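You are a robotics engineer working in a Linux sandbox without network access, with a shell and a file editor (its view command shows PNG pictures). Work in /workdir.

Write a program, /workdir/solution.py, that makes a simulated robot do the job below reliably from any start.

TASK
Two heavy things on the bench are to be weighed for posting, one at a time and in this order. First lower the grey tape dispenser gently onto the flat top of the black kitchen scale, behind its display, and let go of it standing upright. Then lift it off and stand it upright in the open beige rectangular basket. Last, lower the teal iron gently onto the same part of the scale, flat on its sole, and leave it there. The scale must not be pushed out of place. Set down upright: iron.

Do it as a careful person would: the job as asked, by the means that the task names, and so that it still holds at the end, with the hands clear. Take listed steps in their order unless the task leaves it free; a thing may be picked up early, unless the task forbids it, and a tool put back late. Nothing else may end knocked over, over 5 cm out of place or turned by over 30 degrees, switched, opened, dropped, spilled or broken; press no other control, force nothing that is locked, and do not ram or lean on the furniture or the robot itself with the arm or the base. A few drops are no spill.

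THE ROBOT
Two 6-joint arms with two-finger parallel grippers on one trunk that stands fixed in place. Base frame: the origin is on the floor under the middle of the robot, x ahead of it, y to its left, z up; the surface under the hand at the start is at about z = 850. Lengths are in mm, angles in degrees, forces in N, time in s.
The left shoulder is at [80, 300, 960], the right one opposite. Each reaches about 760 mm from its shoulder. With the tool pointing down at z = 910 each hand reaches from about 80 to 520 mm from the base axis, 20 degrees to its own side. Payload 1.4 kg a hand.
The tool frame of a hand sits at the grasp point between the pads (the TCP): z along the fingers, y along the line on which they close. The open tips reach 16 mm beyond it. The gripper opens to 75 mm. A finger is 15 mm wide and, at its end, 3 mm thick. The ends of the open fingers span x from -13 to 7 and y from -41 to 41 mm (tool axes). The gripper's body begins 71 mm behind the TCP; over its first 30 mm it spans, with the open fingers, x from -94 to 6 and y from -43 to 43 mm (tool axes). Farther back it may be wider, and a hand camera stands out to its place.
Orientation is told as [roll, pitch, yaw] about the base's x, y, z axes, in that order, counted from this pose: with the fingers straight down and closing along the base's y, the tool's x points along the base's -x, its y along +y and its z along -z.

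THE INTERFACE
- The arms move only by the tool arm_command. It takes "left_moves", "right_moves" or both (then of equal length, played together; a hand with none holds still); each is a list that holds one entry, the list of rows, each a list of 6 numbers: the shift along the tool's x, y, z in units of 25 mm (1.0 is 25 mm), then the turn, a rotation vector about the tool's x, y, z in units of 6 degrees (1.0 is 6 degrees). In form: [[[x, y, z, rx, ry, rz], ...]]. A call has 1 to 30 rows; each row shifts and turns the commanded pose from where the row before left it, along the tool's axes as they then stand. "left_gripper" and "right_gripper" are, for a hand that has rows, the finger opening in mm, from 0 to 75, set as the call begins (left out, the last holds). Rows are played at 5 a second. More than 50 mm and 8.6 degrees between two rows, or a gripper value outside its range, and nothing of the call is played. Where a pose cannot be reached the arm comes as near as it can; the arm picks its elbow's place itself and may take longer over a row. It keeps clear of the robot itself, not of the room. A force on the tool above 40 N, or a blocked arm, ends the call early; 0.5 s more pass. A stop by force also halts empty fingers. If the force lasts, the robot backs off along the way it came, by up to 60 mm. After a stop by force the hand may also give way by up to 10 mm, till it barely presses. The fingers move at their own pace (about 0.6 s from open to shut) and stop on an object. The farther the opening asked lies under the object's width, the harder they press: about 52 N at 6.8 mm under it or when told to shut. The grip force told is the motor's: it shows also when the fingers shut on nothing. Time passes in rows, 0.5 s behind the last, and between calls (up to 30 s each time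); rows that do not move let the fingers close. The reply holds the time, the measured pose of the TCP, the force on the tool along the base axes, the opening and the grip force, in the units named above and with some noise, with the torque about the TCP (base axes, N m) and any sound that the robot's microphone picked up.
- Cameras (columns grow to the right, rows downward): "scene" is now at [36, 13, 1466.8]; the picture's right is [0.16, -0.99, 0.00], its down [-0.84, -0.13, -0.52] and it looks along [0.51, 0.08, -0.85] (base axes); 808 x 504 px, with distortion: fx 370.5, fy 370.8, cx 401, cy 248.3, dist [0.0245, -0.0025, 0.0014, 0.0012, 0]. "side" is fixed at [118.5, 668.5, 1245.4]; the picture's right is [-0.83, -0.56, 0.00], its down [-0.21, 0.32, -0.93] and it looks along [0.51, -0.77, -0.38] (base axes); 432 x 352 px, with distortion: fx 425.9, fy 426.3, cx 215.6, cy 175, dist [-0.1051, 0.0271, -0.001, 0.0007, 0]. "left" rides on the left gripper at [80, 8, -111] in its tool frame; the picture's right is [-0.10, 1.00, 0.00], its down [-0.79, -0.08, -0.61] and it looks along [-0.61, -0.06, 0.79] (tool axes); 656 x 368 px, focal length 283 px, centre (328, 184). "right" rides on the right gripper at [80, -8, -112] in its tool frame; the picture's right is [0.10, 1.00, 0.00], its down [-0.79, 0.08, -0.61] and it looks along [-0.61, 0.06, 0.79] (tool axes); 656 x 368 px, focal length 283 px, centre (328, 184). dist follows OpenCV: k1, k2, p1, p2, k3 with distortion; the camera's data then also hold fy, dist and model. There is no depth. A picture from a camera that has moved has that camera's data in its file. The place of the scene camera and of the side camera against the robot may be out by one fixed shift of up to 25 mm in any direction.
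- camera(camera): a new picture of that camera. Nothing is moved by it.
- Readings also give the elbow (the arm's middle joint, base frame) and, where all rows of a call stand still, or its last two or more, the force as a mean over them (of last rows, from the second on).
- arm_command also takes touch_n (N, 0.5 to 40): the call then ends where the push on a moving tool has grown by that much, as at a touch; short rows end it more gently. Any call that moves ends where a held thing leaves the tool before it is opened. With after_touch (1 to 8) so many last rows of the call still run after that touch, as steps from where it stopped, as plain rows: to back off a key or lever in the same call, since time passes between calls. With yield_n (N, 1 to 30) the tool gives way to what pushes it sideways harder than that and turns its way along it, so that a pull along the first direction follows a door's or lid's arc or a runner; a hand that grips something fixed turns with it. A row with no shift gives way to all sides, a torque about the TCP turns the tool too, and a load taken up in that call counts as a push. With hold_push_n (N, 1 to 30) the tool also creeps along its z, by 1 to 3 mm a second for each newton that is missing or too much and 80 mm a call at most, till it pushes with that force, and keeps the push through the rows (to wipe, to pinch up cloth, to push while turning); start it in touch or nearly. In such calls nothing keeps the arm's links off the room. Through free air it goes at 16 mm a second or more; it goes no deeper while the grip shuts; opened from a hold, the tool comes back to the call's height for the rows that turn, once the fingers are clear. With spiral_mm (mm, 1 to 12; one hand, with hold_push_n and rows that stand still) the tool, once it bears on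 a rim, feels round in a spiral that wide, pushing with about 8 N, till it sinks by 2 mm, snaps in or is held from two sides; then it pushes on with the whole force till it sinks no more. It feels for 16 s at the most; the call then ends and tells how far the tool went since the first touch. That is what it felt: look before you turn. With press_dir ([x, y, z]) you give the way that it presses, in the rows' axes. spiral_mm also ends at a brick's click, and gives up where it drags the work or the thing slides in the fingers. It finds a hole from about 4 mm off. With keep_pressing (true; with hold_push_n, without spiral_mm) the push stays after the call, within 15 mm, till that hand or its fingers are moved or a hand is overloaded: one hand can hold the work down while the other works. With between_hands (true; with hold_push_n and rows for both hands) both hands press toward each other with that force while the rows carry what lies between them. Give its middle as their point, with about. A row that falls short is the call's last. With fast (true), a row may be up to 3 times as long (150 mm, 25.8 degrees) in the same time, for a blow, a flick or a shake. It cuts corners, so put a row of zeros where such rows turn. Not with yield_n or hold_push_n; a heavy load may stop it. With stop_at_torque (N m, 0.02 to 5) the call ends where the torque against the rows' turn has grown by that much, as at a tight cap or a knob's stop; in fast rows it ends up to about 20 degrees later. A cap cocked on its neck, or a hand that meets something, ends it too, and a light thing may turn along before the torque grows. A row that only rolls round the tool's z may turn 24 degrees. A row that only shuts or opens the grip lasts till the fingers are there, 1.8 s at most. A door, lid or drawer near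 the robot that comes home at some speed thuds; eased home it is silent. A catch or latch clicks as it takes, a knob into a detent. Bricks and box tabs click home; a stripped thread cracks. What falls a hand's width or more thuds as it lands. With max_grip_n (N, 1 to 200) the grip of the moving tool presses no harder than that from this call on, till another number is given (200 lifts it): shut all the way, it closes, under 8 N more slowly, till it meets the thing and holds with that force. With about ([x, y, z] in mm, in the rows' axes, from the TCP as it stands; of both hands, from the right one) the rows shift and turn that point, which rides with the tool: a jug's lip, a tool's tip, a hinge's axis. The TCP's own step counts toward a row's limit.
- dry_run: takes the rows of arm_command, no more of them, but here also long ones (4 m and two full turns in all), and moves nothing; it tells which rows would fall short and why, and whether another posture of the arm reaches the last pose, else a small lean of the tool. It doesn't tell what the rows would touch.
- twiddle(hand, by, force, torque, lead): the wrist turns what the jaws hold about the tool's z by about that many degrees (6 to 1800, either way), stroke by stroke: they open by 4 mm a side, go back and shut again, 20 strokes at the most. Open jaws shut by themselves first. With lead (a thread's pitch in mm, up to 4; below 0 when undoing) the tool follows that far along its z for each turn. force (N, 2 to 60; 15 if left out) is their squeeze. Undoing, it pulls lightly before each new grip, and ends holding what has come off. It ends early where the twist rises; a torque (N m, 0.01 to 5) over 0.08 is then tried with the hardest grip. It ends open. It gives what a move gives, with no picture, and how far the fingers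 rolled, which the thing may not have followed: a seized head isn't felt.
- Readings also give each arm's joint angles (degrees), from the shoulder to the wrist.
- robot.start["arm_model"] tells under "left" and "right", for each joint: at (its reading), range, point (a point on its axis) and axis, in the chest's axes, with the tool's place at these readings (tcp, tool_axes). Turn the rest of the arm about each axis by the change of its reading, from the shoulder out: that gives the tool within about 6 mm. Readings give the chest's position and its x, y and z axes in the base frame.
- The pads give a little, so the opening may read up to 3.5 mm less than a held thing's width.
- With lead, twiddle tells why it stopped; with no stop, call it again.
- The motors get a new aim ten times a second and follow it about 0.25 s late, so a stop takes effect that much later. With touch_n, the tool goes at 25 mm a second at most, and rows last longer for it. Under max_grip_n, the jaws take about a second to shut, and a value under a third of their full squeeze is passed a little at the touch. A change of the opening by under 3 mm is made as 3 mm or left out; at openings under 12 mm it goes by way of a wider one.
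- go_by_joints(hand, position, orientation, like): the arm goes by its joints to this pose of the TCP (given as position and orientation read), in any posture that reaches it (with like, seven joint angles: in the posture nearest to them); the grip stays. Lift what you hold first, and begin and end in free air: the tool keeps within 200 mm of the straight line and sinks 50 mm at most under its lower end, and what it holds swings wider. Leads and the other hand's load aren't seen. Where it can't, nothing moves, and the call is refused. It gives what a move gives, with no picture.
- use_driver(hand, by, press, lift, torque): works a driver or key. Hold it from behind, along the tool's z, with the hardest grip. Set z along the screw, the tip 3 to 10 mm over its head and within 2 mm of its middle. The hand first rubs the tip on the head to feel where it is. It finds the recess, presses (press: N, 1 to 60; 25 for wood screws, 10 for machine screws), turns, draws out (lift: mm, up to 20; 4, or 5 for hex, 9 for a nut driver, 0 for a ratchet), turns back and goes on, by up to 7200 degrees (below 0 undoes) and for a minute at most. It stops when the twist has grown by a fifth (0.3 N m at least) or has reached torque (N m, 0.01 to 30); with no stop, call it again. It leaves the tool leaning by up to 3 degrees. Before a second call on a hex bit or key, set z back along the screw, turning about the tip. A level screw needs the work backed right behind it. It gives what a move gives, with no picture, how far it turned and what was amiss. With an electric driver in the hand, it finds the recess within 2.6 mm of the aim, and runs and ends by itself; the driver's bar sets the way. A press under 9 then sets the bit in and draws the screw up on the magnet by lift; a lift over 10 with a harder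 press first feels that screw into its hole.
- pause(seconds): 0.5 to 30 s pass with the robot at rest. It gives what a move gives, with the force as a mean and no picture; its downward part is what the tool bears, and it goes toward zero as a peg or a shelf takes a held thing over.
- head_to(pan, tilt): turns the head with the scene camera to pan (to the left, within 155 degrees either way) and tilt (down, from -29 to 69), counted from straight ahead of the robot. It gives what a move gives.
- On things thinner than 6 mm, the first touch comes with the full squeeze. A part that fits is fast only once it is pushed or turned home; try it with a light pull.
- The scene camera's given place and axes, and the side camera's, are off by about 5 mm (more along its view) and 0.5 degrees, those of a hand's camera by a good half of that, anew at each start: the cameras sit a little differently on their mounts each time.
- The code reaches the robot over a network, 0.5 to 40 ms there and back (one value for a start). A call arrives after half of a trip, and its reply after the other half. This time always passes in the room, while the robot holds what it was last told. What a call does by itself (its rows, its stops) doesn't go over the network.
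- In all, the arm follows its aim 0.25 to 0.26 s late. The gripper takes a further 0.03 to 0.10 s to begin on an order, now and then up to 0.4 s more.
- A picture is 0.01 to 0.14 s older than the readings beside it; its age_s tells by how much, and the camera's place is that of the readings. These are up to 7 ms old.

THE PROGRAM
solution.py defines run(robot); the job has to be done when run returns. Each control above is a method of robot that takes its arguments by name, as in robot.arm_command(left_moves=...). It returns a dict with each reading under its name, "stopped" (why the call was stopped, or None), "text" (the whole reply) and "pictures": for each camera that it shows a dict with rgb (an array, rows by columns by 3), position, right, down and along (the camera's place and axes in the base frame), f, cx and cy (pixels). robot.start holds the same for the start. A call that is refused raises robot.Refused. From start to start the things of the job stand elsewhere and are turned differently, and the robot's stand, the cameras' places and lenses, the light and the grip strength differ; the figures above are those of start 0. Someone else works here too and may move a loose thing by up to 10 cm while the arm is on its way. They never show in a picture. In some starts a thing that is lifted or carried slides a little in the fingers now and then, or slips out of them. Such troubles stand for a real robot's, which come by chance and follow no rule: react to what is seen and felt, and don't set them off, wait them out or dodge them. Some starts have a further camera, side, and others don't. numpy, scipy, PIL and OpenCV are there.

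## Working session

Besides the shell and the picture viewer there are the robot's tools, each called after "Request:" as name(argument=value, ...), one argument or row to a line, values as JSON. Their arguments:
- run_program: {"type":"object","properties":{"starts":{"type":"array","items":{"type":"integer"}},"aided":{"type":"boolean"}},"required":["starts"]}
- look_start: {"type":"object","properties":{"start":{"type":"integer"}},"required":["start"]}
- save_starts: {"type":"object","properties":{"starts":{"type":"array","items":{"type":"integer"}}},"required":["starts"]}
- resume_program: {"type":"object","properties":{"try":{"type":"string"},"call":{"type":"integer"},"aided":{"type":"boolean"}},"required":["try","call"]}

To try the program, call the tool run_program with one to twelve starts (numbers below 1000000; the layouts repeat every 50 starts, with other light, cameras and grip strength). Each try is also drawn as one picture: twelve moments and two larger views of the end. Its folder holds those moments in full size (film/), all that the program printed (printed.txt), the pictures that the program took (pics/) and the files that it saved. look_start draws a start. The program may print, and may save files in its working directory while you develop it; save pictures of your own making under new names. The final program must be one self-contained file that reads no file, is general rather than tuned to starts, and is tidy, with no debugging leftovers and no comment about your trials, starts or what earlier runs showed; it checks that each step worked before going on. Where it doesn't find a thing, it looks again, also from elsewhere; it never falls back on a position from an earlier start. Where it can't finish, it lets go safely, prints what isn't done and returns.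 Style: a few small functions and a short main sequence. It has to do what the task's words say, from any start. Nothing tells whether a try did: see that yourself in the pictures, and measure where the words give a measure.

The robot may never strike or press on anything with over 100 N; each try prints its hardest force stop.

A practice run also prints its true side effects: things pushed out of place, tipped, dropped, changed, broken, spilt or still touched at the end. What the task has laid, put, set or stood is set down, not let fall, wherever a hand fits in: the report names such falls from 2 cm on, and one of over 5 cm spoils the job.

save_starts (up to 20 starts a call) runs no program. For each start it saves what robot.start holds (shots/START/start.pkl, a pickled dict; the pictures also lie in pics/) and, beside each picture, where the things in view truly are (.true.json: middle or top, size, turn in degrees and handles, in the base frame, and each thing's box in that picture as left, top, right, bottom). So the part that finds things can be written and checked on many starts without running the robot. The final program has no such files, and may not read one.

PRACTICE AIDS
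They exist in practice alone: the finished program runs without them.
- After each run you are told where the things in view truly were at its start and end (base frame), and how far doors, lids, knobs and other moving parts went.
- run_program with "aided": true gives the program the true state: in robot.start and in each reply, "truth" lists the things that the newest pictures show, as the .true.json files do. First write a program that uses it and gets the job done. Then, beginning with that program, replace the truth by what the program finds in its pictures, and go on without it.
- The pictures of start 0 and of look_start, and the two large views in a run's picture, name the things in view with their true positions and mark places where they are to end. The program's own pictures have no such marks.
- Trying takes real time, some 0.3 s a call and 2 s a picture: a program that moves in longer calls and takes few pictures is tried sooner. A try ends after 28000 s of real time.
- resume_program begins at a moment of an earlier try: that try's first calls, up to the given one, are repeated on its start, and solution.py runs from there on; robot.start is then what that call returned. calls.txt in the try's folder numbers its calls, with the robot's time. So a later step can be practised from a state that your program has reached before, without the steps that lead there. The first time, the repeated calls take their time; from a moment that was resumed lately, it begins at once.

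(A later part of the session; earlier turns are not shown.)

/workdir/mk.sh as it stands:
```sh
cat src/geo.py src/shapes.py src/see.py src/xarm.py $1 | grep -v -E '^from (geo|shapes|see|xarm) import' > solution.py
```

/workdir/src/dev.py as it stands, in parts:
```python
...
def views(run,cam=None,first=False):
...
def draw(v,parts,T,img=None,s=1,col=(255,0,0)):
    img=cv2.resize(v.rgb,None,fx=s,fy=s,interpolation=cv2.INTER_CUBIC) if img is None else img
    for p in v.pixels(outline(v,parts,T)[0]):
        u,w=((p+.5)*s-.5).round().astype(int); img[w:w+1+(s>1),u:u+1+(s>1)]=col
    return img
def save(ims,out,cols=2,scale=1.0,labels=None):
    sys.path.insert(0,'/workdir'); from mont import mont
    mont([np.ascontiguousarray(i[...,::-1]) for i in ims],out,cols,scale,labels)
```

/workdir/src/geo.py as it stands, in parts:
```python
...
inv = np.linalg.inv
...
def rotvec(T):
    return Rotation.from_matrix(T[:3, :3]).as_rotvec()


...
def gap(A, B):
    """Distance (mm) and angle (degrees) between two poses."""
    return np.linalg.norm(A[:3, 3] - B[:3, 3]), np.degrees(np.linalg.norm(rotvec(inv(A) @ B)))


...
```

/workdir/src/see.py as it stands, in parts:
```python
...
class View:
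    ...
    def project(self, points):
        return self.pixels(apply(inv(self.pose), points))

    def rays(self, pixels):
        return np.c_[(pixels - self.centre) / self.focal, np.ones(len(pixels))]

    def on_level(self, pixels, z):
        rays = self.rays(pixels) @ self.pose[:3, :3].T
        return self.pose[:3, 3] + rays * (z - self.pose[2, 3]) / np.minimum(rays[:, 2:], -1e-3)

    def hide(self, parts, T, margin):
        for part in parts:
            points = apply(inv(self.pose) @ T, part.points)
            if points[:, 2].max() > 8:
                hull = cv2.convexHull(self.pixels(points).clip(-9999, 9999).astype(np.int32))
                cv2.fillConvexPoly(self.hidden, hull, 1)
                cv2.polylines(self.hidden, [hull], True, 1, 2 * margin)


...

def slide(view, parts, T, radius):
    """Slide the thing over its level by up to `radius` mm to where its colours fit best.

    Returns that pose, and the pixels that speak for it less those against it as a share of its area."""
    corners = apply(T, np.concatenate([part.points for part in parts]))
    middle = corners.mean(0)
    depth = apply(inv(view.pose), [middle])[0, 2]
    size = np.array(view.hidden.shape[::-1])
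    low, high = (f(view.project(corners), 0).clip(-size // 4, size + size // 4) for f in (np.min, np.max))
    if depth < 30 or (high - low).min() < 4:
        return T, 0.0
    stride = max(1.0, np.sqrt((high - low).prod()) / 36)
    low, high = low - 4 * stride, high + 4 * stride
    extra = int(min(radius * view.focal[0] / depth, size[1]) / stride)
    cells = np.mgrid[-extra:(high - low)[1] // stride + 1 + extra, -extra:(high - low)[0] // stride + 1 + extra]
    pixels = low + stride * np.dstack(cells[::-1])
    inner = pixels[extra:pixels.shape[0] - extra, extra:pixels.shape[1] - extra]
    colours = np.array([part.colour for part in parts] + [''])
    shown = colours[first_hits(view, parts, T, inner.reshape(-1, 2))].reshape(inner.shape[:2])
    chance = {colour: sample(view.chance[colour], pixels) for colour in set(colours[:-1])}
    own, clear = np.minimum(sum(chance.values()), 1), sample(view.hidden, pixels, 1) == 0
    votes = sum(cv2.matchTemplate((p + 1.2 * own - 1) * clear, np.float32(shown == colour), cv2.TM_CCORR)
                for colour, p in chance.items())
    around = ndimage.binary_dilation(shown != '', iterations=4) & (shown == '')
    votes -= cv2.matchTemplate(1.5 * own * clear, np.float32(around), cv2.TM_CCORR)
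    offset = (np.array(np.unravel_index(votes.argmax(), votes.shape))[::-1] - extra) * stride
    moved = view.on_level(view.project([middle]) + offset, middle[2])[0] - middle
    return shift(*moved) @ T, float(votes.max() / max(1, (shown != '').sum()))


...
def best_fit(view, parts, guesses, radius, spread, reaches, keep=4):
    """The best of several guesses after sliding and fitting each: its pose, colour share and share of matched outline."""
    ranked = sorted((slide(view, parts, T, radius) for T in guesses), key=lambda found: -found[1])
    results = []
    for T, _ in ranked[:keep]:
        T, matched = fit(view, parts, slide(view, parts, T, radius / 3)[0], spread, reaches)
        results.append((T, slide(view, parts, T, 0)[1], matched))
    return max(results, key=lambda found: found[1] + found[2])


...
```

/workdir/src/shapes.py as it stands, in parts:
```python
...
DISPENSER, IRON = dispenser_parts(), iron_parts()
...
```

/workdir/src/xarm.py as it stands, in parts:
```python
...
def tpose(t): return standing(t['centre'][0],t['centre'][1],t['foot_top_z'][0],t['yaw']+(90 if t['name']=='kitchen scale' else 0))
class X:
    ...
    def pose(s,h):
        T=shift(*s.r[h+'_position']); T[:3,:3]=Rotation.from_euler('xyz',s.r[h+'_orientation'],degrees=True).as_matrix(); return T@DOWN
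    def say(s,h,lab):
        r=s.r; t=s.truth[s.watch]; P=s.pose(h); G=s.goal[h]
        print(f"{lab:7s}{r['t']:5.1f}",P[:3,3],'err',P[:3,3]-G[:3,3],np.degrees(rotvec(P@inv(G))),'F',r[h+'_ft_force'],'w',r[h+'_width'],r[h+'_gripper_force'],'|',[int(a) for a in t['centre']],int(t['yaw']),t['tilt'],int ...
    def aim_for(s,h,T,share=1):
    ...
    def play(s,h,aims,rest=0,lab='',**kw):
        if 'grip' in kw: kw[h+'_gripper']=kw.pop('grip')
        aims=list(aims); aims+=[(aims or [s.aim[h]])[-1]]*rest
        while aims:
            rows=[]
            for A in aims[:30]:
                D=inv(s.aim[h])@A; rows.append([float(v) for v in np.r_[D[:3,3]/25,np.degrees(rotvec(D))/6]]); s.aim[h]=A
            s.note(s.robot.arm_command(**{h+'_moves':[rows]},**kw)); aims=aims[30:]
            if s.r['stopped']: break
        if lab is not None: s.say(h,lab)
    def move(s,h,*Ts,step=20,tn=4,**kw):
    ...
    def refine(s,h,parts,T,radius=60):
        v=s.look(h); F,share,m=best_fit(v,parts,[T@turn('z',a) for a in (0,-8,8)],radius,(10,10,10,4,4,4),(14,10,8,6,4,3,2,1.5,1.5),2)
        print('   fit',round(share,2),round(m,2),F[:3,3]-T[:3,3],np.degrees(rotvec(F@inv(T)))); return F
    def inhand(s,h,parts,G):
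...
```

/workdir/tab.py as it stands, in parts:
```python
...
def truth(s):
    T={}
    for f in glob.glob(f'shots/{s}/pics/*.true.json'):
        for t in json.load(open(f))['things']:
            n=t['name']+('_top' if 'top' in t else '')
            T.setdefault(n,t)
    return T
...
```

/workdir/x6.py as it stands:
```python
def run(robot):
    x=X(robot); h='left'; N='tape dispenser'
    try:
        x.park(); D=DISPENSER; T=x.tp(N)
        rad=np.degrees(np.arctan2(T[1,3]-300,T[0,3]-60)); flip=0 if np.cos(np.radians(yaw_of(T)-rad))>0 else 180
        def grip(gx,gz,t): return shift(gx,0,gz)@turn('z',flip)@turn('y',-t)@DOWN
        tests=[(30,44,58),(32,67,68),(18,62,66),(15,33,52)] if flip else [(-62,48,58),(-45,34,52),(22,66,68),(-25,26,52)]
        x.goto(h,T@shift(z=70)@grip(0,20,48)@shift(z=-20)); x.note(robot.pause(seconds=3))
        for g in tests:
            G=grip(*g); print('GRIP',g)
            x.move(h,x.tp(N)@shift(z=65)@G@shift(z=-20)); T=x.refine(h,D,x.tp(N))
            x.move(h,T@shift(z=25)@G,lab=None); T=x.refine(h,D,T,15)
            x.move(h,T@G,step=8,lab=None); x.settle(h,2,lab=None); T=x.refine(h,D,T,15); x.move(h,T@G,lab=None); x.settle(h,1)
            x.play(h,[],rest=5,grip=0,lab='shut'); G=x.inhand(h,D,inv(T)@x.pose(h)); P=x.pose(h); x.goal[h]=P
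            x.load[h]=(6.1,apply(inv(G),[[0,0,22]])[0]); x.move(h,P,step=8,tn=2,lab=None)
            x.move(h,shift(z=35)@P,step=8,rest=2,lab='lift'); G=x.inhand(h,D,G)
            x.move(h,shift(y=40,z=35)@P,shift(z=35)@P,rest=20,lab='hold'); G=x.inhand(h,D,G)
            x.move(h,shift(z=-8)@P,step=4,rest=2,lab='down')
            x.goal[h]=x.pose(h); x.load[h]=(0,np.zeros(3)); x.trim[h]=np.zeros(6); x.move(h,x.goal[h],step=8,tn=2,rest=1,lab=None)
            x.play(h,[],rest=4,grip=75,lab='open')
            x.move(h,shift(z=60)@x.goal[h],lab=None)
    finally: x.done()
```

```bash
cd /workdir && cat runs/010_start17/out.txt runs/010_start11/out.txt | grep -v fit | cut -c1-170
```

```text
goto     3.5 [ 250.2  519.6 1078.8] err [ 0.2 -0.4 -1.2] [ 0.2 -0.1 -0.4] F [-2.8, -3.2, -4.0] w 75.0 0.0 | [455, 143, 886] -177 0 850  
goto     7.1 [ 250.5 -520.9 1078.6] err [ 0.5 -0.9 -1.4] [-0.5 -0.  -0.1] F [-0.3, 2.7, -3.9] w 75.0 0.0 | [455, 143, 886] -177 0 850  
goto    10.0 [441.1 141.8 958.3] err [ 0.9 -0.4  4.9] [-0.4 -0.3 -0.4] F [2.4, 0.5, 2.2] w 75.0 0.0 | [455, 143, 886] -177 0 850  
GRIP (30, 44, 58)
        14.8 [408.7 139.3 966.2] err [ 0.6 -1.2 -3.4] [ 0.1  0.5 -0. ] F [4.4, -2.5, 1.5] w 75.0 0.0 | [455, 143, 886] -177 0 850  
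settle  21.2 [435.2 139.9 893.6] err [ 0.1  0.2 -1.4] [-0.   0.3 -0.3] F [0.8, 0.3, 0.8] w 75.0 0.1 | [455, 143, 886] -177 0 850  
shut    22.9 [435.1 139.4 893.6] err [-0.  -0.3 -1.4] [-0.1  0.3 -0.3] F [0.1, 0.9, 0.5] w 58.0 51.2 | [455, 143, 886] -177 0 850  
   held 0.26 [28.4 -1.  42.3] [-0.   0.2  0.1] lean 1.2
lift    26.4 [434.3 141.1 921.1] err [-0.8  1.7 -7.5] [0.6 0.6 0.1] F [2.0, 0.3, -9.3] w 58.0 51.7 | [453, 144, 911] -177 1 873  
   held 0.23 [28.9 -1.3 42. ] [-0.4 -1.1  0.1] lean 1.1
hold    31.9 [434.6 138.7 930. ] err [-0.5 -0.7  1.4] [-0.  -0.5 -0.6] F [-2.7, 2.9, -5.6] w 58.0 52.1 | [453, 142, 921] -178 0 885  
   held 0.24 [28.7 -1.1 42.1] [ 0.1 -0.2  0.1] lean 1.0
down    35.3 [438.1 137.5 894.4] err [ 3.  -1.9  8.8] [-0.4 -1.3 -0.5] F [-0.6, 1.1, -0.9] w 58.0 51.2 | [457, 140, 886] -177 0 850  
open    38.6 [437.4 137.1 893.5] err [-0.7 -0.4 -0.9] [ 0.1  0.3 -0. ] F [-0.5, -0.1, 0.2] w 75.0 0.0 | [457, 140, 886] -177 0 850  
GRIP (32, 67, 68)
        40.9 [407.6 138.6 987.4] err [ 1.1  1.2 -2.1] [-0.4  0.5  0.1] F [1.8, 0.8, -0.5] w 75.0 0.1 | [457, 140, 886] -177 0 850  
settle 1178.6 [178.2 174.2 907.2] err [104526.9  -4659.2   2282.6] [-0.1  0.4  7.3] F [0.0, -0.6, 1.2] w 75.0 0.0 | [457, 140, 886] -177 0 850  [('left hand out of reach,
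shut   1180.5 [178.3 174.3 907.2] err [104527.   -4659.1   2282.6] [-0.1  0.4  7.3] F [0.9, 0.4, -1.3] w 0.0 39.9 | [457, 140, 886] -177 0 850  
   held 0.0 [-104576.9   -1312.3    2905.5] [ 0.  0. -0.] lean 0.5
lift   1185.1 [201.  134.1 941.5] err [ 22.7 -40.2  -0.7] [-5.  -1.9 -2.3] F [-1.3, 0.0, -1.0] w 0.0 40.0 | [457, 140, 886] -177 0 850  
   held 0.0 [-104576.9   -1312.3    2905.5] [ 0. -0.  0.] lean 5.6
hold   1198.8 [105.9  34.4 908.8] err [ -72.4 -139.9  -33.4] [-24.9  10.6 -49.3] F [-1.4, 0.5, 1.7] w 0.0 40.1 | [457, 140, 886] -177 0 850  [('left hand out of reach, ap
   held 0.0 [-104576.9   -1312.3    2905.5] [0. 0. 0.] lean 26.6
down   1199.9 [105.5  35.1 907.3] err [ -72.8 -139.2    8.1] [-24.9  10.6 -49.3] F [-1.6, 0.3, 2.4] w 0.0 40.1 | [457, 140, 886] -177 0 850  [('left hand out of reach, ap
open   1203.1 [107.1  35.5 907.3] err [1.6 0.4 0. ] [ 0.1 -0.   0.1] F [-1.2, -2.1, -0.2] w 75.0 0.0 | [457, 140, 886] -177 0 850  
GRIP (18, 62, 66)
       1208.2 [418.6 141.1 982.6] err [-2.2  3.  -2.5] [ 0.2  0.4 -0.3] F [-4.1, 1.9, -1.8] w 75.0 0.1 | [457, 140, 886] -177 0 850  
settle 1231.7 [170.7 142.2 900.4] err [2601.2  265.9  -15.8] [ 0.2  0.8 -6.2] F [-1.4, 0.4, -0.6] w 75.0 0.0 | [457, 140, 886] -177 0 850  [('left hand out of reach, appr
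shut   1233.6 [170.7 142.8 900.3] err [2601.2  266.5  -15.9] [ 0.3  1.1 -6.2] F [-2.4, -1.9, -1.0] w 0.0 39.5 | [457, 140, 886] -177 0 850  
   held 0.0 [-2582.1   277.4    55.3] [-0. -0. -0.] lean 0.6
lift   1238.4 [177.5 140.4 959.4] err [ 6.8 -2.4 24.1] [-2.3  2.8  0.8] F [-1.2, 0.2, -2.2] w 0.0 39.9 | [457, 140, 886] -177 0 850  
   held 0.0 [-2582.1   277.4    55.3] [-0. -0. -0.] lean 4.2
hold   1243.9 [180.  139.7 963.3] err [ 9.3 -3.1 28. ] [-2.8  2.8  0.9] F [0.6, 0.1, 0.7] w 0.0 40.4 | [457, 140, 886] -177 0 850  
   held 0.0 [-2582.1   277.4    55.3] [-0.  0.  0.] lean 4.5
down   1248.8 [167.6 155.  895.1] err [-3.1 12.2  2.8] [-2.7  2.   0.7] F [0.0, -0.1, 1.6] w 0.0 39.9 | [457, 140, 886] -177 0 850  [('left hand out of reach, approached 
open   1256.8 [254.  -98.3 885.8] err [  86.4 -253.3   -9.3] [ -2.3   4.9 -49. ] F [-2.1, 1.7, 1.3] w 74.8 0.1 | [457, 140, 886] -177 0 850  
GRIP (15, 33, 52)
       1260.9 [ 392.1 -275.8  944. ] err [ -34.2 -414.2  -16.3] [ -3.9   2.7 -48.4] F [-2.8, 4.4, 0.9] w 74.8 0.1 | [457, 140, 886] -177 0 850  [('left hand out of reach,
settle 1274.8 [375.1  12.5 870.4] err [53072.1 39901.9 20959.7] [-22.4 -28.6  -9.8] F [0.6, -2.4, 3.7] w 74.8 0.0 | [457, 140, 886] -177 0 850  [('left hand out of reach,
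shut   1276.7 [371.7  15.7 861.6] err [53068.7 39905.1 20950.9] [-21.2 -27.5 -10. ] F [0.1, -0.7, -0.9] w 0.0 37.2 | [457, 140, 886] -177 0 850  
   held 0.0 [-49373.8 -44378.4  20983.9] [ 0. -0. -0.] lean 0.0
lift   1280.9 [382.6 -14.3 861.6] err [ 10.9 -30.  -35. ] [-4.7  0.2  4.2] F [0.1, 2.0, 2.7] w 0.0 0.2 | [457, 140, 886] -177 0 850  
   held 0.0 [-49373.8 -44378.4  20983.9] [0. 0. 0.] lean 4.7
hold   1289.0 [338.1 -27.7 954.1] err [-33.6 -43.4  57.5] [-42.2  18.  -19.7] F [-1.9, 0.2, 0.2] w 0.0 0.0 | [457, 140, 886] -177 0 850  [('left hand out of reach, approa
   held 0.0 [-49373.8 -44378.4  20983.9] [-0.  0. -0.] lean 45.6
down   1290.3 [343.7 -21.5 952.1] err [-28.  -37.2  98.5] [-42.1  18.2 -19.7] F [-1.1, 0.6, 1.1] w 0.0 0.1 | [457, 140, 886] -177 0 850  [('left hand out of reach, approa
open   1297.8 [484.2 -62.  960.6] err [140.5 -40.5   8.5] [ 57.5 -31.3 -14.4] F [0.1, 0.2, 1.1] w 75.0 0.1 | [457, 140, 886] -177 0 850  
goto     3.7 [ 249.7  520.5 1079.8] err [-0.3  0.5 -0.2] [ 0.4 -0.1  0.2] F [0.9, 1.7, 0.8] w 75.0 0.1 | [419, 150, 886] 13 0 850  
goto     6.2 [ 250.7 -521.2 1080. ] err [ 0.7 -1.2  0. ] [-0.1  0.1  0.2] F [0.0, 0.3, -0.4] w 75.0 0.0 | [419, 150, 886] 13 0 850  
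goto     9.3 [405.8 145.6 955.2] err [ 1.3 -1.1  1.8] [-0.2  0.3 -0.4] F [-0.9, 1.2, 1.2] w 75.0 0.1 | [419, 150, 886] 13 0 850  
GRIP (-62, 48, 58)
        14.2 [343.4 130.5 974.1] err [ 1.3 -1.7  0.5] [-0.2  0.5 -0.2] F [1.3, -1.6, 0.4] w 75.0 0.1 | [419, 150, 886] 13 0 850  
settle  23.7 [481.8 164.5 882.8] err [-11608.1  -2285.1   -116.6] [-27.7 -11.4  -2.9] F [-3.4, 3.0, 2.1] w 75.0 0.1 | [434, 154, 886] 10 0 850 stopped in row 9 (left hand
shut    25.6 [490.3 166.8 895.3] err [-11599.6  -2282.8   -104.1] [-25.8 -13.4  -2.9] F [-1.9, 1.5, 5.8] w 42.0 50.7 | [439, 152, 893] 5 17 850  
   held 0.0 [-11868.7    486.1   -321.7] [ 0. -0. -0.] lean 2.3
lift    34.9 [262.7 173.2 960.3] err [-227.6    6.4   30. ] [ 7.8 -2.4 20.5] F [-0.5, -3.4, -5.3] w 38.1 43.1 | [228, 136, 932] 35 27 869  
   held 0.0 [-11868.7    486.1   -321.7] [-0. -0. -0.] lean 9.1
hold    37.5 [260.1 188.3 963.6] err [-230.2   21.5   33.3] [12.  -3.3 20.8] F [6.0, 2.4, -5.2] w 38.1 43.2 | [226, 154, 932] 35 26 867  
   held 0.0 [-11868.7    486.1   -321.7] [-0. -0.  0.] lean 13.3
down    41.5 [284.3 136.5 964.2] err [-206.   -30.3   76.9] [ 8.2 -4.  22.6] F [3.7, 4.6, -6.2] w 38.1 43.6 | [252, 99, 934] 37 28 869  [('left hand out of reach, approac
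open    46.4 [262.1  49.2 926.8] err [-22.2 -87.3 -37.4] [-12.  -8. -11.] F [-0.2, -0.4, 1.9] w 75.0 0.0 | [234, 27, 873] 24 17 815  
GRIP (-45, 34, 52)
        48.3 [252.6  66.2 978.3] err [74.1 63.9 52. ] [-17.1 -30.9  -3.8] F [6.5, 1.6, 0.6] w 75.0 0.0 | [234, 27, 873] 24 17 815  [('left hand out of reach, approached a
settle  55.8 [259.6  94.1 931.2] err [81.3 53.9 82.2] [ -2.2 -25.8   8.8] F [0.2, -0.5, 1.4] w 75.0 0.1 | [234, 27, 872] 26 20 811  [('left hand out of reach, approached 
shut    57.7 [259.3  95.6 930.4] err [81.  55.4 81.4] [ -1.8 -25.7   8.7] F [1.3, 2.9, 0.3] w 0.0 33.7 | [234, 27, 872] 26 20 811  
   held 0.0 [ 43.   43.6 115.4] [ 0. -0.  0.] lean 0.0
lift    61.6 [ 257.4  136.5 1007.9] err [-1.9 40.9 42.5] [  2.4 -10.6  -2.9] F [1.9, 3.4, 2.3] w 0.0 33.5 | [234, 27, 872] 26 20 811  [('left hand out of reach, approache
   held 0.0 [ 43.   43.6 115.4] [-0. -0.  0.] lean 10.9
hold    62.5 [ 258.6  131.5 1008. ] err [-0.7 35.9 42.6] [ -0.3 -11.2  -2.6] F [0.6, -2.6, 1.0] w 0.0 33.2 | [234, 27, 872] 26 20 811  [('left hand out of reach, approach
   held 0.0 [ 43.   43.6 115.4] [ 0.  0. -0.] lean 11.2
down    65.8 [293.2  90.1 985.9] err [33.9 -5.5 63.5] [ -6.  -12.2  -1.9] F [-3.9, 0.9, 3.0] w 0.0 33.3 | [234, 27, 872] 26 20 811  
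open    69.3 [ 315.7  109.5 1017.9] err [22.5 19.4 32. ] [-4.4 -8.  -3.3] F [3.3, -0.8, 2.6] w 75.0 0.0 | [234, 27, 872] 26 20 811  
GRIP (22, 66, 68)
        72.2 [ 275.8   61.3 1016.2] err [38.7 32.8 66.7] [-11.  -15.7  -6.1] F [1.5, 3.2, -0.1] w 75.0 0.1 | [234, 27, 872] 26 20 811  [('left hand out of reach, approach
settle  78.3 [301.2  57.4 949.4] err [47.4 20.8 72.4] [ -5.5 -15.   -3. ] F [3.6, -2.1, 5.5] w 75.0 0.1 | [234, 27, 871] 26 20 810  [('left hand out of reach, approached 
shut    80.2 [301.2  56.4 949.6] err [47.4 19.8 72.6] [ -5.1 -14.9  -3.2] F [6.0, 2.4, 5.9] w 0.0 39.2 | [234, 27, 871] 26 20 810  
   held 0.0 [ 73.3  -3.  138.6] [-0. -0. -0.] lean 0.0
lift    84.6 [ 337.4   39.1 1019.6] err [ 36.2 -17.3  35. ] [-10.5   5.9 -16.9] F [-0.1, -0.9, -2.8] w 0.0 39.3 | [234, 27, 871] 26 21 809  
   held 0.0 [ 73.3  -3.  138.6] [-0. -0.  0.] lean 12.0
hold    90.1 [ 337.1   40.1 1023.1] err [ 35.9 -16.3  38.5] [-10.6   6.  -17.4] F [-0.5, 2.7, -0.3] w 0.0 39.4 | [234, 27, 871] 26 21 809  
   held 0.0 [ 73.3  -3.  138.6] [-0. -0. -0.] lean 12.1
down    93.4 [339.3  19.4 978.9] err [ 38.1 -37.   37.3] [-11.1   5.7 -17.5] F [0.3, 0.6, 1.4] w 0.0 39.1 | [234, 27, 871] 26 21 809  
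open    99.9 [ 460.7  -10.  1128.9] err [121.4 -29.4 150. ] [-36.3  -3.  -36.8] F [-0.7, 0.8, -1.1] w 74.7 0.0 | [235, 27, 871] 26 21 809  
GRIP (-25, 26, 52)
       103.6 [ 334.9   20.2 1051.1] err [136.5  11.1 138.8] [-36.7  -3.7 -37.5] F [1.8, -1.5, 1.0] w 74.7 0.1 | [235, 27, 871] 26 21 809  
settle 113.3 [ 128.1 -102.5 1015.2] err [ -84.4 -118.5  180.2] [ -8.8 -50.9 -69.4] F [0.4, 5.0, 3.1] w 74.7 0.1 | [235, 27, 871] 26 21 809  [('left hand out of reach, app
shut   115.2 [ 128.5 -103.1 1009.9] err [ -84.  -119.1  174.9] [ -8.  -50.4 -69.8] F [0.0, 1.1, 1.3] w 0.0 39.5 | [235, 27, 871] 26 21 809  
   held 0.0 [-152.8  -70.2  200.9] [-0. -0.  0.] lean 0.0
lift   120.8 [ 110.1   24.4 1125.6] err [-18.4 127.5  80.7] [ -6.   -3.3 -17.4] F [1.3, -1.2, -2.1] w 0.0 39.6 | [235, 27, 871] 26 21 809  
   held 0.0 [-152.8  -70.2  200.9] [-0. -0. -0.] lean 6.8
hold   126.3 [ 111.1   26.8 1130.5] err [-17.4 129.9  85.6] [ -6.2  -3.7 -17.1] F [-1.2, 2.3, 2.1] w 0.0 39.4 | [235, 27, 871] 26 21 809  
   held 0.0 [-152.8  -70.2  200.9] [-0.  0.  0.] lean 7.2
down   131.0 [ 122.7   -6.3 1046.5] err [-5.8 96.8 44.6] [ -6.1  -3.9 -16.8] F [-0.7, 0.4, 2.2] w 0.0 39.3 | [235, 27, 871] 26 21 809  [('left hand out of reach, approach
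open   134.8 [ 129.3    5.8 1080. ] err [ 6.6 12.1 33.5] [-3.4  1.1 -4.6] F [-1.2, -1.4, -1.8] w 75.0 0.0 | [235, 27, 871] 26 21 809  
```

```bash
cd /workdir && python3 - <<'EOF'
s=open('src/see.py').read()
s=s.replace("""    moved = view.on_level(view.project([middle]) + offset, middle[2])[0] - middle
""","""    ray = view.pose[:3, :3] @ view.rays(view.project([middle]) + offset)[0]
    weighted = ray * [1, 1, stiff_height]
    moved = view.pose[:3, 3] + ray * (weighted @ (middle - view.pose[:3, 3])) / (weighted @ ray) - middle
""").replace("def slide(view, parts, T, radius):","def slide(view, parts, T, radius, stiff_height):")
a=s.index("    def on_level"); b=s.index("    def hide")
s=s[:a]+s[b:]
s=s.replace("""    ranked = sorted((slide(view, parts, T, radius) for T in guesses)""","""    stiff_height = (max(radius, spread[0]) / 2 / spread[2]) ** 2 + 1
    ranked = sorted((slide(view, parts, T, radius, stiff_height) for T in guesses)""").replace("slide(view, parts, T, radius / 3)[0]","slide(view, parts, T, radius / 3, stiff_height)[0]").replace("slide(view, parts, T, 0)[1]","slide(view, parts, T, 0, 1)[1]")
open('src/see.py','w').write(s)
s=open('src/xarm.py').read()
s=s.replace("np.degrees(rotvec(F@inv(T)))); return F","np.degrees(rotvec(F@inv(T)))); assert m>.1 and gap(F,T)[0]<45; return F")
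s=s.replace("""            if s.r['stopped']: break
""","""            assert not s.r['stopped'] and not any('reach' in k for k in s.r), s.r['text'][:200]
""")
s=s.replace("""print(f"{lab:7s}{r['t']:5.1f}",P[:3,3],'err',P[:3,3]-G[:3,3],np.degrees(rotvec(P@inv(G))),'F',r[h+'_ft_force'],'w'""","""print(f"{lab:7s}{r['t']:5.1f}",'err',P[:3,3]-G[:3,3],'w'""")
open('src/xarm.py','w').write(s)
EOF
sed -i "s/tests=\[(30,44,58),/tests=[/; s/x.settle(h,1)/x.settle(h,1,lab=None)/" x6.py; sh mk.sh x6.py
python3 - <<'EOF'
import sys; sys.path.insert(0,'/workdir/src')
from dev import *
for run in ('/workdir/runs/010_start17','/workdir/runs/010_start11'):
    for v in views(run,['left'])[:8 if '17' in run else 2]:
        T=tpose(v.truth['tape dispenser']); F,sh,m=best_fit(v,DISPENSER,[T],40,(10,10,10,4,4,4),(14,10,8,6,4,3,2,1.5,1.5)); print(v.k,round(sh,2),round(m,2),F[:3,3]-T[:3,3],np.degrees(rotvec(F@inv(T))))
EOF
```

```text
10 0.31 0.58 [10.3 -0.7  0.4] [ 0.  -0.2  1.8]
12 0.37 0.42 [9.4 0.3 0.3] [0.3 1.3 1.8]
16 0.41 0.29 [ 8.9 -0.5  0.5] [0.5 1.  1.4]
20 0.33 0.26 [ 7.8 -2.4  0.8] [0.6 0.9 0.8]
23 0.37 0.24 [ 9.7 -1.6  5.9] [0.9 0.5 1. ]
25 0.35 0.23 [10.6 -2.8  3.1] [ 0.3 -0.6  1.1]
31 0.17 0.5 [ 7.3 -0.9  2.7] [-0.3  0.5  1.1]
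33 0.11 0.53 [9.5 0.  1.2] [-0.4  0.3  1.6]
10 0.43 0.57 [8.8 9.7 1.7] [2.3 0.3 0.4]
12 0.23 0.19 [3.9 7.1 0.4] [ 2.  -0.2  1.1]
```

Request:
run_program(
  starts=[17,11],
  aided=true,
)

```text
start 17: the program ran to its end; ended at 95 s after 71 calls; force stops 0; side effects: none; picture: runs/011_start17/film.png
truly, at the start (base frame, mm): tape dispenser middle [455.0, 143.0, 886.0], turned -177.0 degrees; kitchen scale pan top [528.0, -100.0, 868.0], turned -90.0 degrees; scrap basket top [753.0, 114.0, 856.0], turned 92.0 degrees; iron middle [585.0, -406.0, 926.0], turned -28.0 degrees; felt square middle [492.0, 338.0, 851.0], its own corners [[400.0, 448.0, 851.0], [381.0, 252.0, 851.0], [578.0, 232.0, 852.0], [598.0, 428.0, 851.0]], 100% lying open; kitchen scale tare button middle [424.0, -155.0, 869.0], slid to -0.0 (shut 0.0, open 2.0); kitchen scale middle [510.0, -100.0, 859.0], turned -90.0 degrees; iron heat dial middle [598.0, -413.0, 929.0], turned to 0.0 degrees (shut 0.0, open 270.0); tailors chalk drawer middle [586.0, -53.0, 688.0], slid to 0.0 (shut 0.0, open 382.0); linen square middle [765.0, 336.0, 851.0], its own corners [[656.0, 433.0, 852.0], [665.0, 238.0, 851.0], [862.0, 246.0, 853.0], [853.0, 440.0, 853.0]], 100% lying open; drum carder crank middle [596.0, 620.0, 996.0], turned to 0.0 degrees (shut 0.0, open 360.0); scrap basket middle [753.0, 114.0, 885.0], turned 92.0 degrees; drum carder drum middle [700.0, 620.0, 960.0], turned to 0.0 degrees (shut 0.0, open 360.0)
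truly, at the end (base frame, mm): tape dispenser middle [465.0, 142.0, 886.0], turned -177.0 degrees; kitchen scale pan top [528.0, -100.0, 868.0], turned -90.0 degrees; scrap basket top [753.0, 114.0, 856.0], turned 92.0 degrees; iron middle [585.0, -406.0, 926.0], turned -28.0 degrees; felt square middle [492.0, 338.0, 851.0], its own corners [[400.0, 448.0, 851.0], [381.0, 252.0, 851.0], [578.0, 232.0, 852.0], [598.0, 428.0, 851.0]], 100% lying open; kitchen scale middle [510.0, -100.0, 859.0], turned -90.0 degrees; scrap basket middle [753.0, 114.0, 885.0], turned 92.0 degrees; kitchen scale tare button middle [424.0, -155.0, 869.0], slid to -0.0 (shut 0.0, open 2.0); foil board middle [220.0, -750.0, 852.0], turned -180.0 degrees; tailors chalk drawer middle [586.0, -53.0, 688.0], slid to 0.0 (shut 0.0, open 382.0); embossing mill crank middle [100.0, -833.0, 1001.0], turned to 0.0 degrees (shut 0.0, open 1080.0); linen square middle [765.0, 336.0, 851.0], its own corners [[656.0, 433.0, 852.0], [665.0, 238.0, 851.0], [862.0, 246.0, 853.0], [853.0, 440.0, 853.0]], 100% lying open; iron heat dial middle [598.0, -413.0, 929.0], turned to 0.0 degrees (shut 0.0, open 270.0); foil board middle [-20.0, -750.0, 852.0], turned -180.0 degrees
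truly, parts that move: kitchen scale tare button slides from 0 (shut) to 2 (open) mm: -0 at the start, -0 to -0 on the way, -0 at the end; iron heat dial turns from 0 (shut) to 270 (open) degrees: 0 at the start, 0 to 0 on the way, 0 at the end; tailors chalk drawer slides from 0 (shut) to 382 (open) mm: 0 at the start, 0 to 0 on the way, 0 at the end; drum carder crank turns from 0 (shut) to 360 (open) degrees: 0 at the start, 0 to 0 on the way, 0 at the end; drum carder drum turns from 0 (shut) to 360 (open) degrees: 0 at the start, 0 to 0 on the way, 0 at the end; embossing mill crank turns from 0 (shut) to 1080 (open) degrees: 0 at the start, 0 to 0 on the way, 0 at the end; big beads drawer slides from 0 (shut) to 382 (open) mm: 0 at the start, 0 to 0 on the way, 0 at the end

start 11: the program crashed; ended at 5 s after 3 calls; force stops 0; side effects: none; picture: runs/011_start11/film.png
truly, at the start (base frame, mm): tape dispenser middle [419.0, 150.0, 886.0], turned 13.0 degrees; kitchen scale pan top [478.0, 0.0, 868.0], turned -90.0 degrees; scrap basket top [683.0, 185.0, 856.0], turned -180.0 degrees; iron middle [398.0, -243.0, 926.0], turned 84.0 degrees; iron heat dial middle [400.0, -228.0, 929.0], turned to 0.0 degrees (shut 0.0, open 270.0); felt square middle [442.0, 438.0, 851.0], its own corners [[350.0, 548.0, 851.0], [331.0, 352.0, 851.0], [528.0, 332.0, 852.0], [548.0, 528.0, 851.0]], 100% lying open; kitchen scale tare button middle [374.0, -55.0, 869.0], slid to -0.0 (shut 0.0, open 2.0); kitchen scale middle [460.0, 0.0, 859.0], turned -90.0 degrees; scrap basket middle [683.0, 185.0, 885.0], turned -180.0 degrees; linen square middle [715.0, 436.0, 851.0], its own corners [[606.0, 533.0, 852.0], [615.0, 338.0, 851.0], [812.0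, 346.0, 853.0], [803.0, 540.0, 853.0]], 100% lying open; tailors chalk drawer middle [536.0, 47.0, 688.0], slid to 0.0 (shut 0.0, open 382.0)
truly, at the end (base frame, mm): tape dispenser middle [419.0, 150.0, 886.0], turned 13.0 degrees; kitchen scale pan top [478.0, 0.0, 868.0], turned -90.0 degrees; scrap basket top [683.0, 185.0, 856.0], turned -180.0 degrees; iron middle [398.0, -243.0, 926.0], turned 84.0 degrees; iron heat dial middle [400.0, -228.0, 929.0], turned to 0.0 degrees (shut 0.0, open 270.0); kitchen scale tare button middle [374.0, -55.0, 869.0], slid to -0.0 (shut 0.0, open 2.0); felt square middle [442.0, 438.0, 851.0], its own corners [[350.0, 548.0, 851.0], [331.0, 352.0, 851.0], [528.0, 332.0, 852.0], [548.0, 528.0, 851.0]], 100% lying open; kitchen scale middle [460.0, 0.0, 859.0], turned -90.0 degrees; drum carder crank middle [546.0, 720.0, 996.0], turned to 0.0 degrees (shut 0.0, open 360.0); tailors chalk drawer middle [536.0, 47.0, 688.0], slid to 0.0 (shut 0.0, open 382.0)
truly, parts that move: iron heat dial turns from 0 (shut) to 270 (open) degrees: 0 at the start, 0 to 0 on the way, 0 at the end; kitchen scale tare button slides from 0 (shut) to 2 (open) mm: -0 at the start, -0 to -0 on the way, -0 at the end; tailors chalk drawer slides from 0 (shut) to 382 (open) mm: 0 at the start, 0 to 0 on the way, 0 at the end; drum carder crank turns from 0 (shut) to 360 (open) degrees: 0 at the start, 0 to 0 on the way, 0 at the end
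Traceback (most recent call last):
  File "solution.py", line 472, in run
    x.park(); D=DISPENSER; T=x.tp(N)
    ~~~~~~^^
  File "solution.py", line 459, in park
    P=s.pose(h); s.move(h,shift(z=65)@P,shift(P[0,3],P[1,3],1060)@turn('y',-30)@DOWN,step=30,tn=6,lab=None)
                 ~~~~~~^^^^^^^^^^^^^^^^^^^^^^^^^^^^^^^^^^^^^^^^^^^^^^^^^^^^^^^^^^^^^^^^^^^^^^^^^^^^^^^^^^^^
  File "solution.py", line 446, in move
    s.play(h,aims[1:],**kw)
    ~~~~~~^^^^^^^^^^^^^^^^^
  File "solution.py", line 436, in play
    assert not s.r['stopped'] and not any('reach' in k for k in s.r), s.r['text'][:200]
           ^^^^^^^^^^^^^^^^^^^^^^^^^^^^^^^^^^^^^^^^^^^^^^^^^^^^^^^^^
AssertionError: t: 4.8
left_position: [249.4, 520.2, 1080.1]
left_orientation: [0.0, -20.4, 50.4]
left_ft_force: [-0.4, -1.7, -2.5]
left_moment: [0.04, 0.0, 0.07]
left_width: 75.0
left_gripper_force: 0.0
left_joint a
```

```bash
cd /workdir && cat runs/011_start17/out.txt runs/011_start11/out.txt | grep -v -E 'goto|open|^  +[0-9]' | cut -c1-120
```

```text
GRIP (32, 67, 68)
   fit 0.17 0.51 [ 8.6 -0.3  2.9] [-0.2  0.4  2. ]
   fit 0.12 0.52 [ 1.3  0.2 -2.4] [-0.1 -0.1  0.4]
   fit 0.36 0.35 [-0.8  0.8  1. ] [ 0.3  1.5 -0.1]
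shut    23.9 err [-0.5  0.6 -3.4] w 19.0 52.0 | [455, 143, 886] -177 0 850  
   held 0.3 [32.2 -0.6 63.2] [ 0.1  0.2 -0.2] lean 2.0
lift    27.4 err [ 0.9  1.4 -4.4] w 19.0 51.8 | [455, 144, 914] -177 1 878  
   held 0.27 [32.3 -0.8 63.3] [ 0.  -0.1  0.4] lean 2.0
hold    33.0 err [1.6 1.3 3.2] w 19.0 51.8 | [457, 146, 923] -177 0 887  
   held 0.24 [32.4 -0.7 63.1] [ 0.  0. -0.] lean 1.4
down    36.4 err [ 3.6 -0.1  9. ] w 19.0 51.2 | [459, 145, 886] -177 0 850  
GRIP (18, 62, 66)
   fit 0.17 0.48 [ 5.4 -1.4  2.3] [-0.6  0.6  1. ]
   fit 0.13 0.5 [ 4.2  1.4 -1.3] [ 0.4 -0.   0.8]
   fit 0.38 0.39 [-1.1  0.   0.4] [ 0.4  1.7 -0.4]
shut    50.6 err [1.  0.3 0.1] w 18.8 52.0 | [459, 145, 886] -176 0 850  
   held 0.37 [17.7 -0.4 62.4] [ 0.4  0.3 -0.4] lean 2.6
lift    54.3 err [ 1.6  0.7 -6.5] w 18.8 52.2 | [459, 145, 912] -176 1 875  
   held 0.36 [17.6 -0.8 62.3] [-0.  -0.2  0.2] lean 2.8
hold    59.9 err [1.6 0.9 0.9] w 18.8 51.6 | [460, 147, 920] -176 0 884  
   held 0.3 [17.4 -0.7 62.5] [-0.3  0.1  0.2] lean 2.1
down    63.3 err [5.1 0.3 9.8] w 18.8 52.3 | [464, 145, 886] -176 0 850  
GRIP (15, 33, 52)
   fit 0.36 0.59 [9.4 0.9 0.7] [0.  0.1 2. ]
   fit 0.42 0.48 [-0.5 -0.5 -0.8] [0.7 0.6 0.3]
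   fit 0.38 0.27 [-0.9 -2.1  0.1] [ 0.1  0.  -0.8]
shut    78.0 err [ 0.3  0.2 -1.3] w 58.0 52.0 | [463, 145, 886] -177 0 850  
   held 0.25 [14.6  0.4 31.5] [ 0.3 -0.4 -1. ] lean 1.3
lift    81.6 err [-0.4  0.7 -7.8] w 58.0 51.3 | [462, 146, 911] -177 1 874  
   held 0.27 [14.4  0.2 31.2] [-0.3 -0.2  0.2] lean 1.4
hold    87.2 err [-0.5 -1.1 -0.1] w 58.0 52.0 | [462, 144, 919] -177 0 883  
   held 0.26 [14.8  0.3 31.2] [ 0.1 -0.2 -0.2] lean 0.9
down    90.7 err [ 2.3 -2.9  9. ] w 58.0 51.7 | [465, 142, 886] -177 0 850  
```

```bash
cd /workdir && sed -i "s/s.move(h,shift(z=65)@P,shift(P\[0,3\],P\[1,3\],1060)@turn('y',-30)@DOWN/s.move(h,shift(P[0,3],P[1,3],1060)@turn('y',-35)@DOWN/" src/xarm.py && sed -i "s/\[(-62,48,58),(-45,34,52),(22,66,68),(-25,26,52)\]/[(-45,36,55),(-62,48,58),(-50,62,66)]/" x6.py && sh mk.sh x6.py
```

```text
(no output)
```

Request:
run_program(
  starts=[11],
  aided=true,
)

```text
start 11: the program crashed; ended at 19 s after 16 calls; force stops 0; side effects: none; picture: runs/012_start11/film.png
truly, at the start (base frame, mm): tape dispenser middle [419.0, 150.0, 886.0], turned 13.0 degrees; kitchen scale pan top [478.0, 0.0, 868.0], turned -90.0 degrees; scrap basket top [683.0, 185.0, 856.0], turned -180.0 degrees; iron middle [398.0, -243.0, 926.0], turned 84.0 degrees; iron heat dial middle [400.0, -228.0, 929.0], turned to 0.0 degrees (shut 0.0, open 270.0); felt square middle [442.0, 438.0, 851.0], its own corners [[350.0, 548.0, 851.0], [331.0, 352.0, 851.0], [528.0, 332.0, 852.0], [548.0, 528.0, 851.0]], 100% lying open; kitchen scale tare button middle [374.0, -55.0, 869.0], slid to -0.0 (shut 0.0, open 2.0); kitchen scale middle [460.0, 0.0, 859.0], turned -90.0 degrees; scrap basket middle [683.0, 185.0, 885.0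], turned -180.0 degrees; linen square middle [715.0, 436.0, 851.0], its own corners [[606.0, 533.0, 852.0], [615.0, 338.0, 851.0], [812.0, 346.0, 853.0], [803.0, 540.0, 853.0]], 100% lying open; tailors chalk drawer middle [536.0, 47.0, 688.0], slid to 0.0 (shut 0.0, open 382.0)
truly, at the end (base frame, mm): tape dispenser middle [419.0, 150.0, 886.0], turned 13.0 degrees; kitchen scale pan top [478.0, 0.0, 868.0], turned -90.0 degrees; scrap basket top [683.0, 185.0, 856.0], turned -180.0 degrees; iron middle [398.0, -243.0, 926.0], turned 84.0 degrees; kitchen scale middle [460.0, 0.0, 859.0], turned -90.0 degrees; kitchen scale tare button middle [374.0, -55.0, 869.0], slid to -0.0 (shut 0.0, open 2.0); tailors chalk drawer middle [536.0, 47.0, 688.0], slid to 0.0 (shut 0.0, open 382.0); foil board middle [170.0, -650.0, 852.0], turned -180.0 degrees; felt square middle [442.0, 438.0, 851.0], its own corners [[350.0, 548.0, 851.0], [331.0, 352.0, 851.0], [528.0, 332.0, 852.0], [548.0, 528.0, 851.0]], 100% lying open; scrap basket middle [683.0, 185.0, 885.0], turned -180.0 degrees; iron heat dial middle [400.0, -228.0, 929.0], turned to 0.0 degrees (shut 0.0, open 270.0); embossing mill bed middle [150.0, -850.0, 885.0], slid to 0.0 (shut 0.0, open 200.0); big beads drawer middle [536.0, 47.0, 510.0], slid to 0.0 (shut 0.0, open 382.0); linen square middle [715.0, 436.0, 851.0], its own corners [[606.0, 533.0, 852.0], [615.0, 338.0, 851.0], [812.0, 346.0, 853.0], [803.0, 540.0, 853.0]], 100% lying open
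truly, parts that move: iron heat dial turns from 0 (shut) to 270 (open) degrees: 0 at the start, 0 to 0 on the way, 0 at the end; kitchen scale tare button slides from 0 (shut) to 2 (open) mm: -0 at the start, -0 to -0 on the way, -0 at the end; tailors chalk drawer slides from 0 (shut) to 382 (open) mm: 0 at the start, 0 to 0 on the way, 0 at the end; drum carder crank turns from 0 (shut) to 360 (open) degrees: 0 at the start, 0 to 0 on the way, 0 at the end; embossing mill bed slides from 0 (shut) to 200 (open) mm: 0 at the start, 0 to 0 on the way, 0 at the end; big beads drawer slides from 0 (shut) to 382 (open) mm: 0 at the start, 0 to 0 on the way, 0 at the end
Traceback (most recent call last):
  File "solution.py", line 481, in run
    x.move(h,T@G,step=8,lab=None); x.settle(h,2,lab=None); T=x.refine(h,D,T,15); x.move(h,T@G,lab=None); x.settle(h,1,lab=None)
                                                             ~~~~~~~~^^^^^^^^^^
  File "solution.py", line 464, in refine
    print('   fit',round(share,2),round(m,2),F[:3,3]-T[:3,3],np.degrees(rotvec(F@inv(T)))); assert m>.1 and gap(F,T)[0]<45; return F
                                                                                                   ^^^^^^^^^^^^^^^^^^^^^^^
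AssertionError
```

```bash
cd /workdir && cat runs/012_start11/out.txt | grep -v -E 'goto|open|^  +[0-9]' | cut -c1-120
```

```text
GRIP (-45, 36, 55)
   fit 0.43 0.57 [7.8 8.5 0.8] [2.2 0.3 0.4]
   fit 0.28 0.18 [-0.5 -0.6 -1.5] [ 0.5 -0.3  0.2]
   fit 0.33 0.09 [ 1.  -2.1  2.8] [-0.2  0.1  0.5]
```

```bash
cd /workdir && python3 - <<'EOF'
import sys; sys.path.insert(0,'/workdir/src')
from dev import *
ims=[]
for v in views('runs/012_start11',['left'])+views('runs/011_start17',['left'])[1:4]:
    T=tpose(v.truth['tape dispenser']); F,sh,m=best_fit(v,DISPENSER,[T],40,(10,10,10,4,4,4),(14,10,8,6,4,3,2,1.5,1.5)); ims.append(draw(v,DISPENSER,F)[:300,100:560])
save(ims,'tmp/a.png',3,1)
EOF
```

```text
(no output)
```

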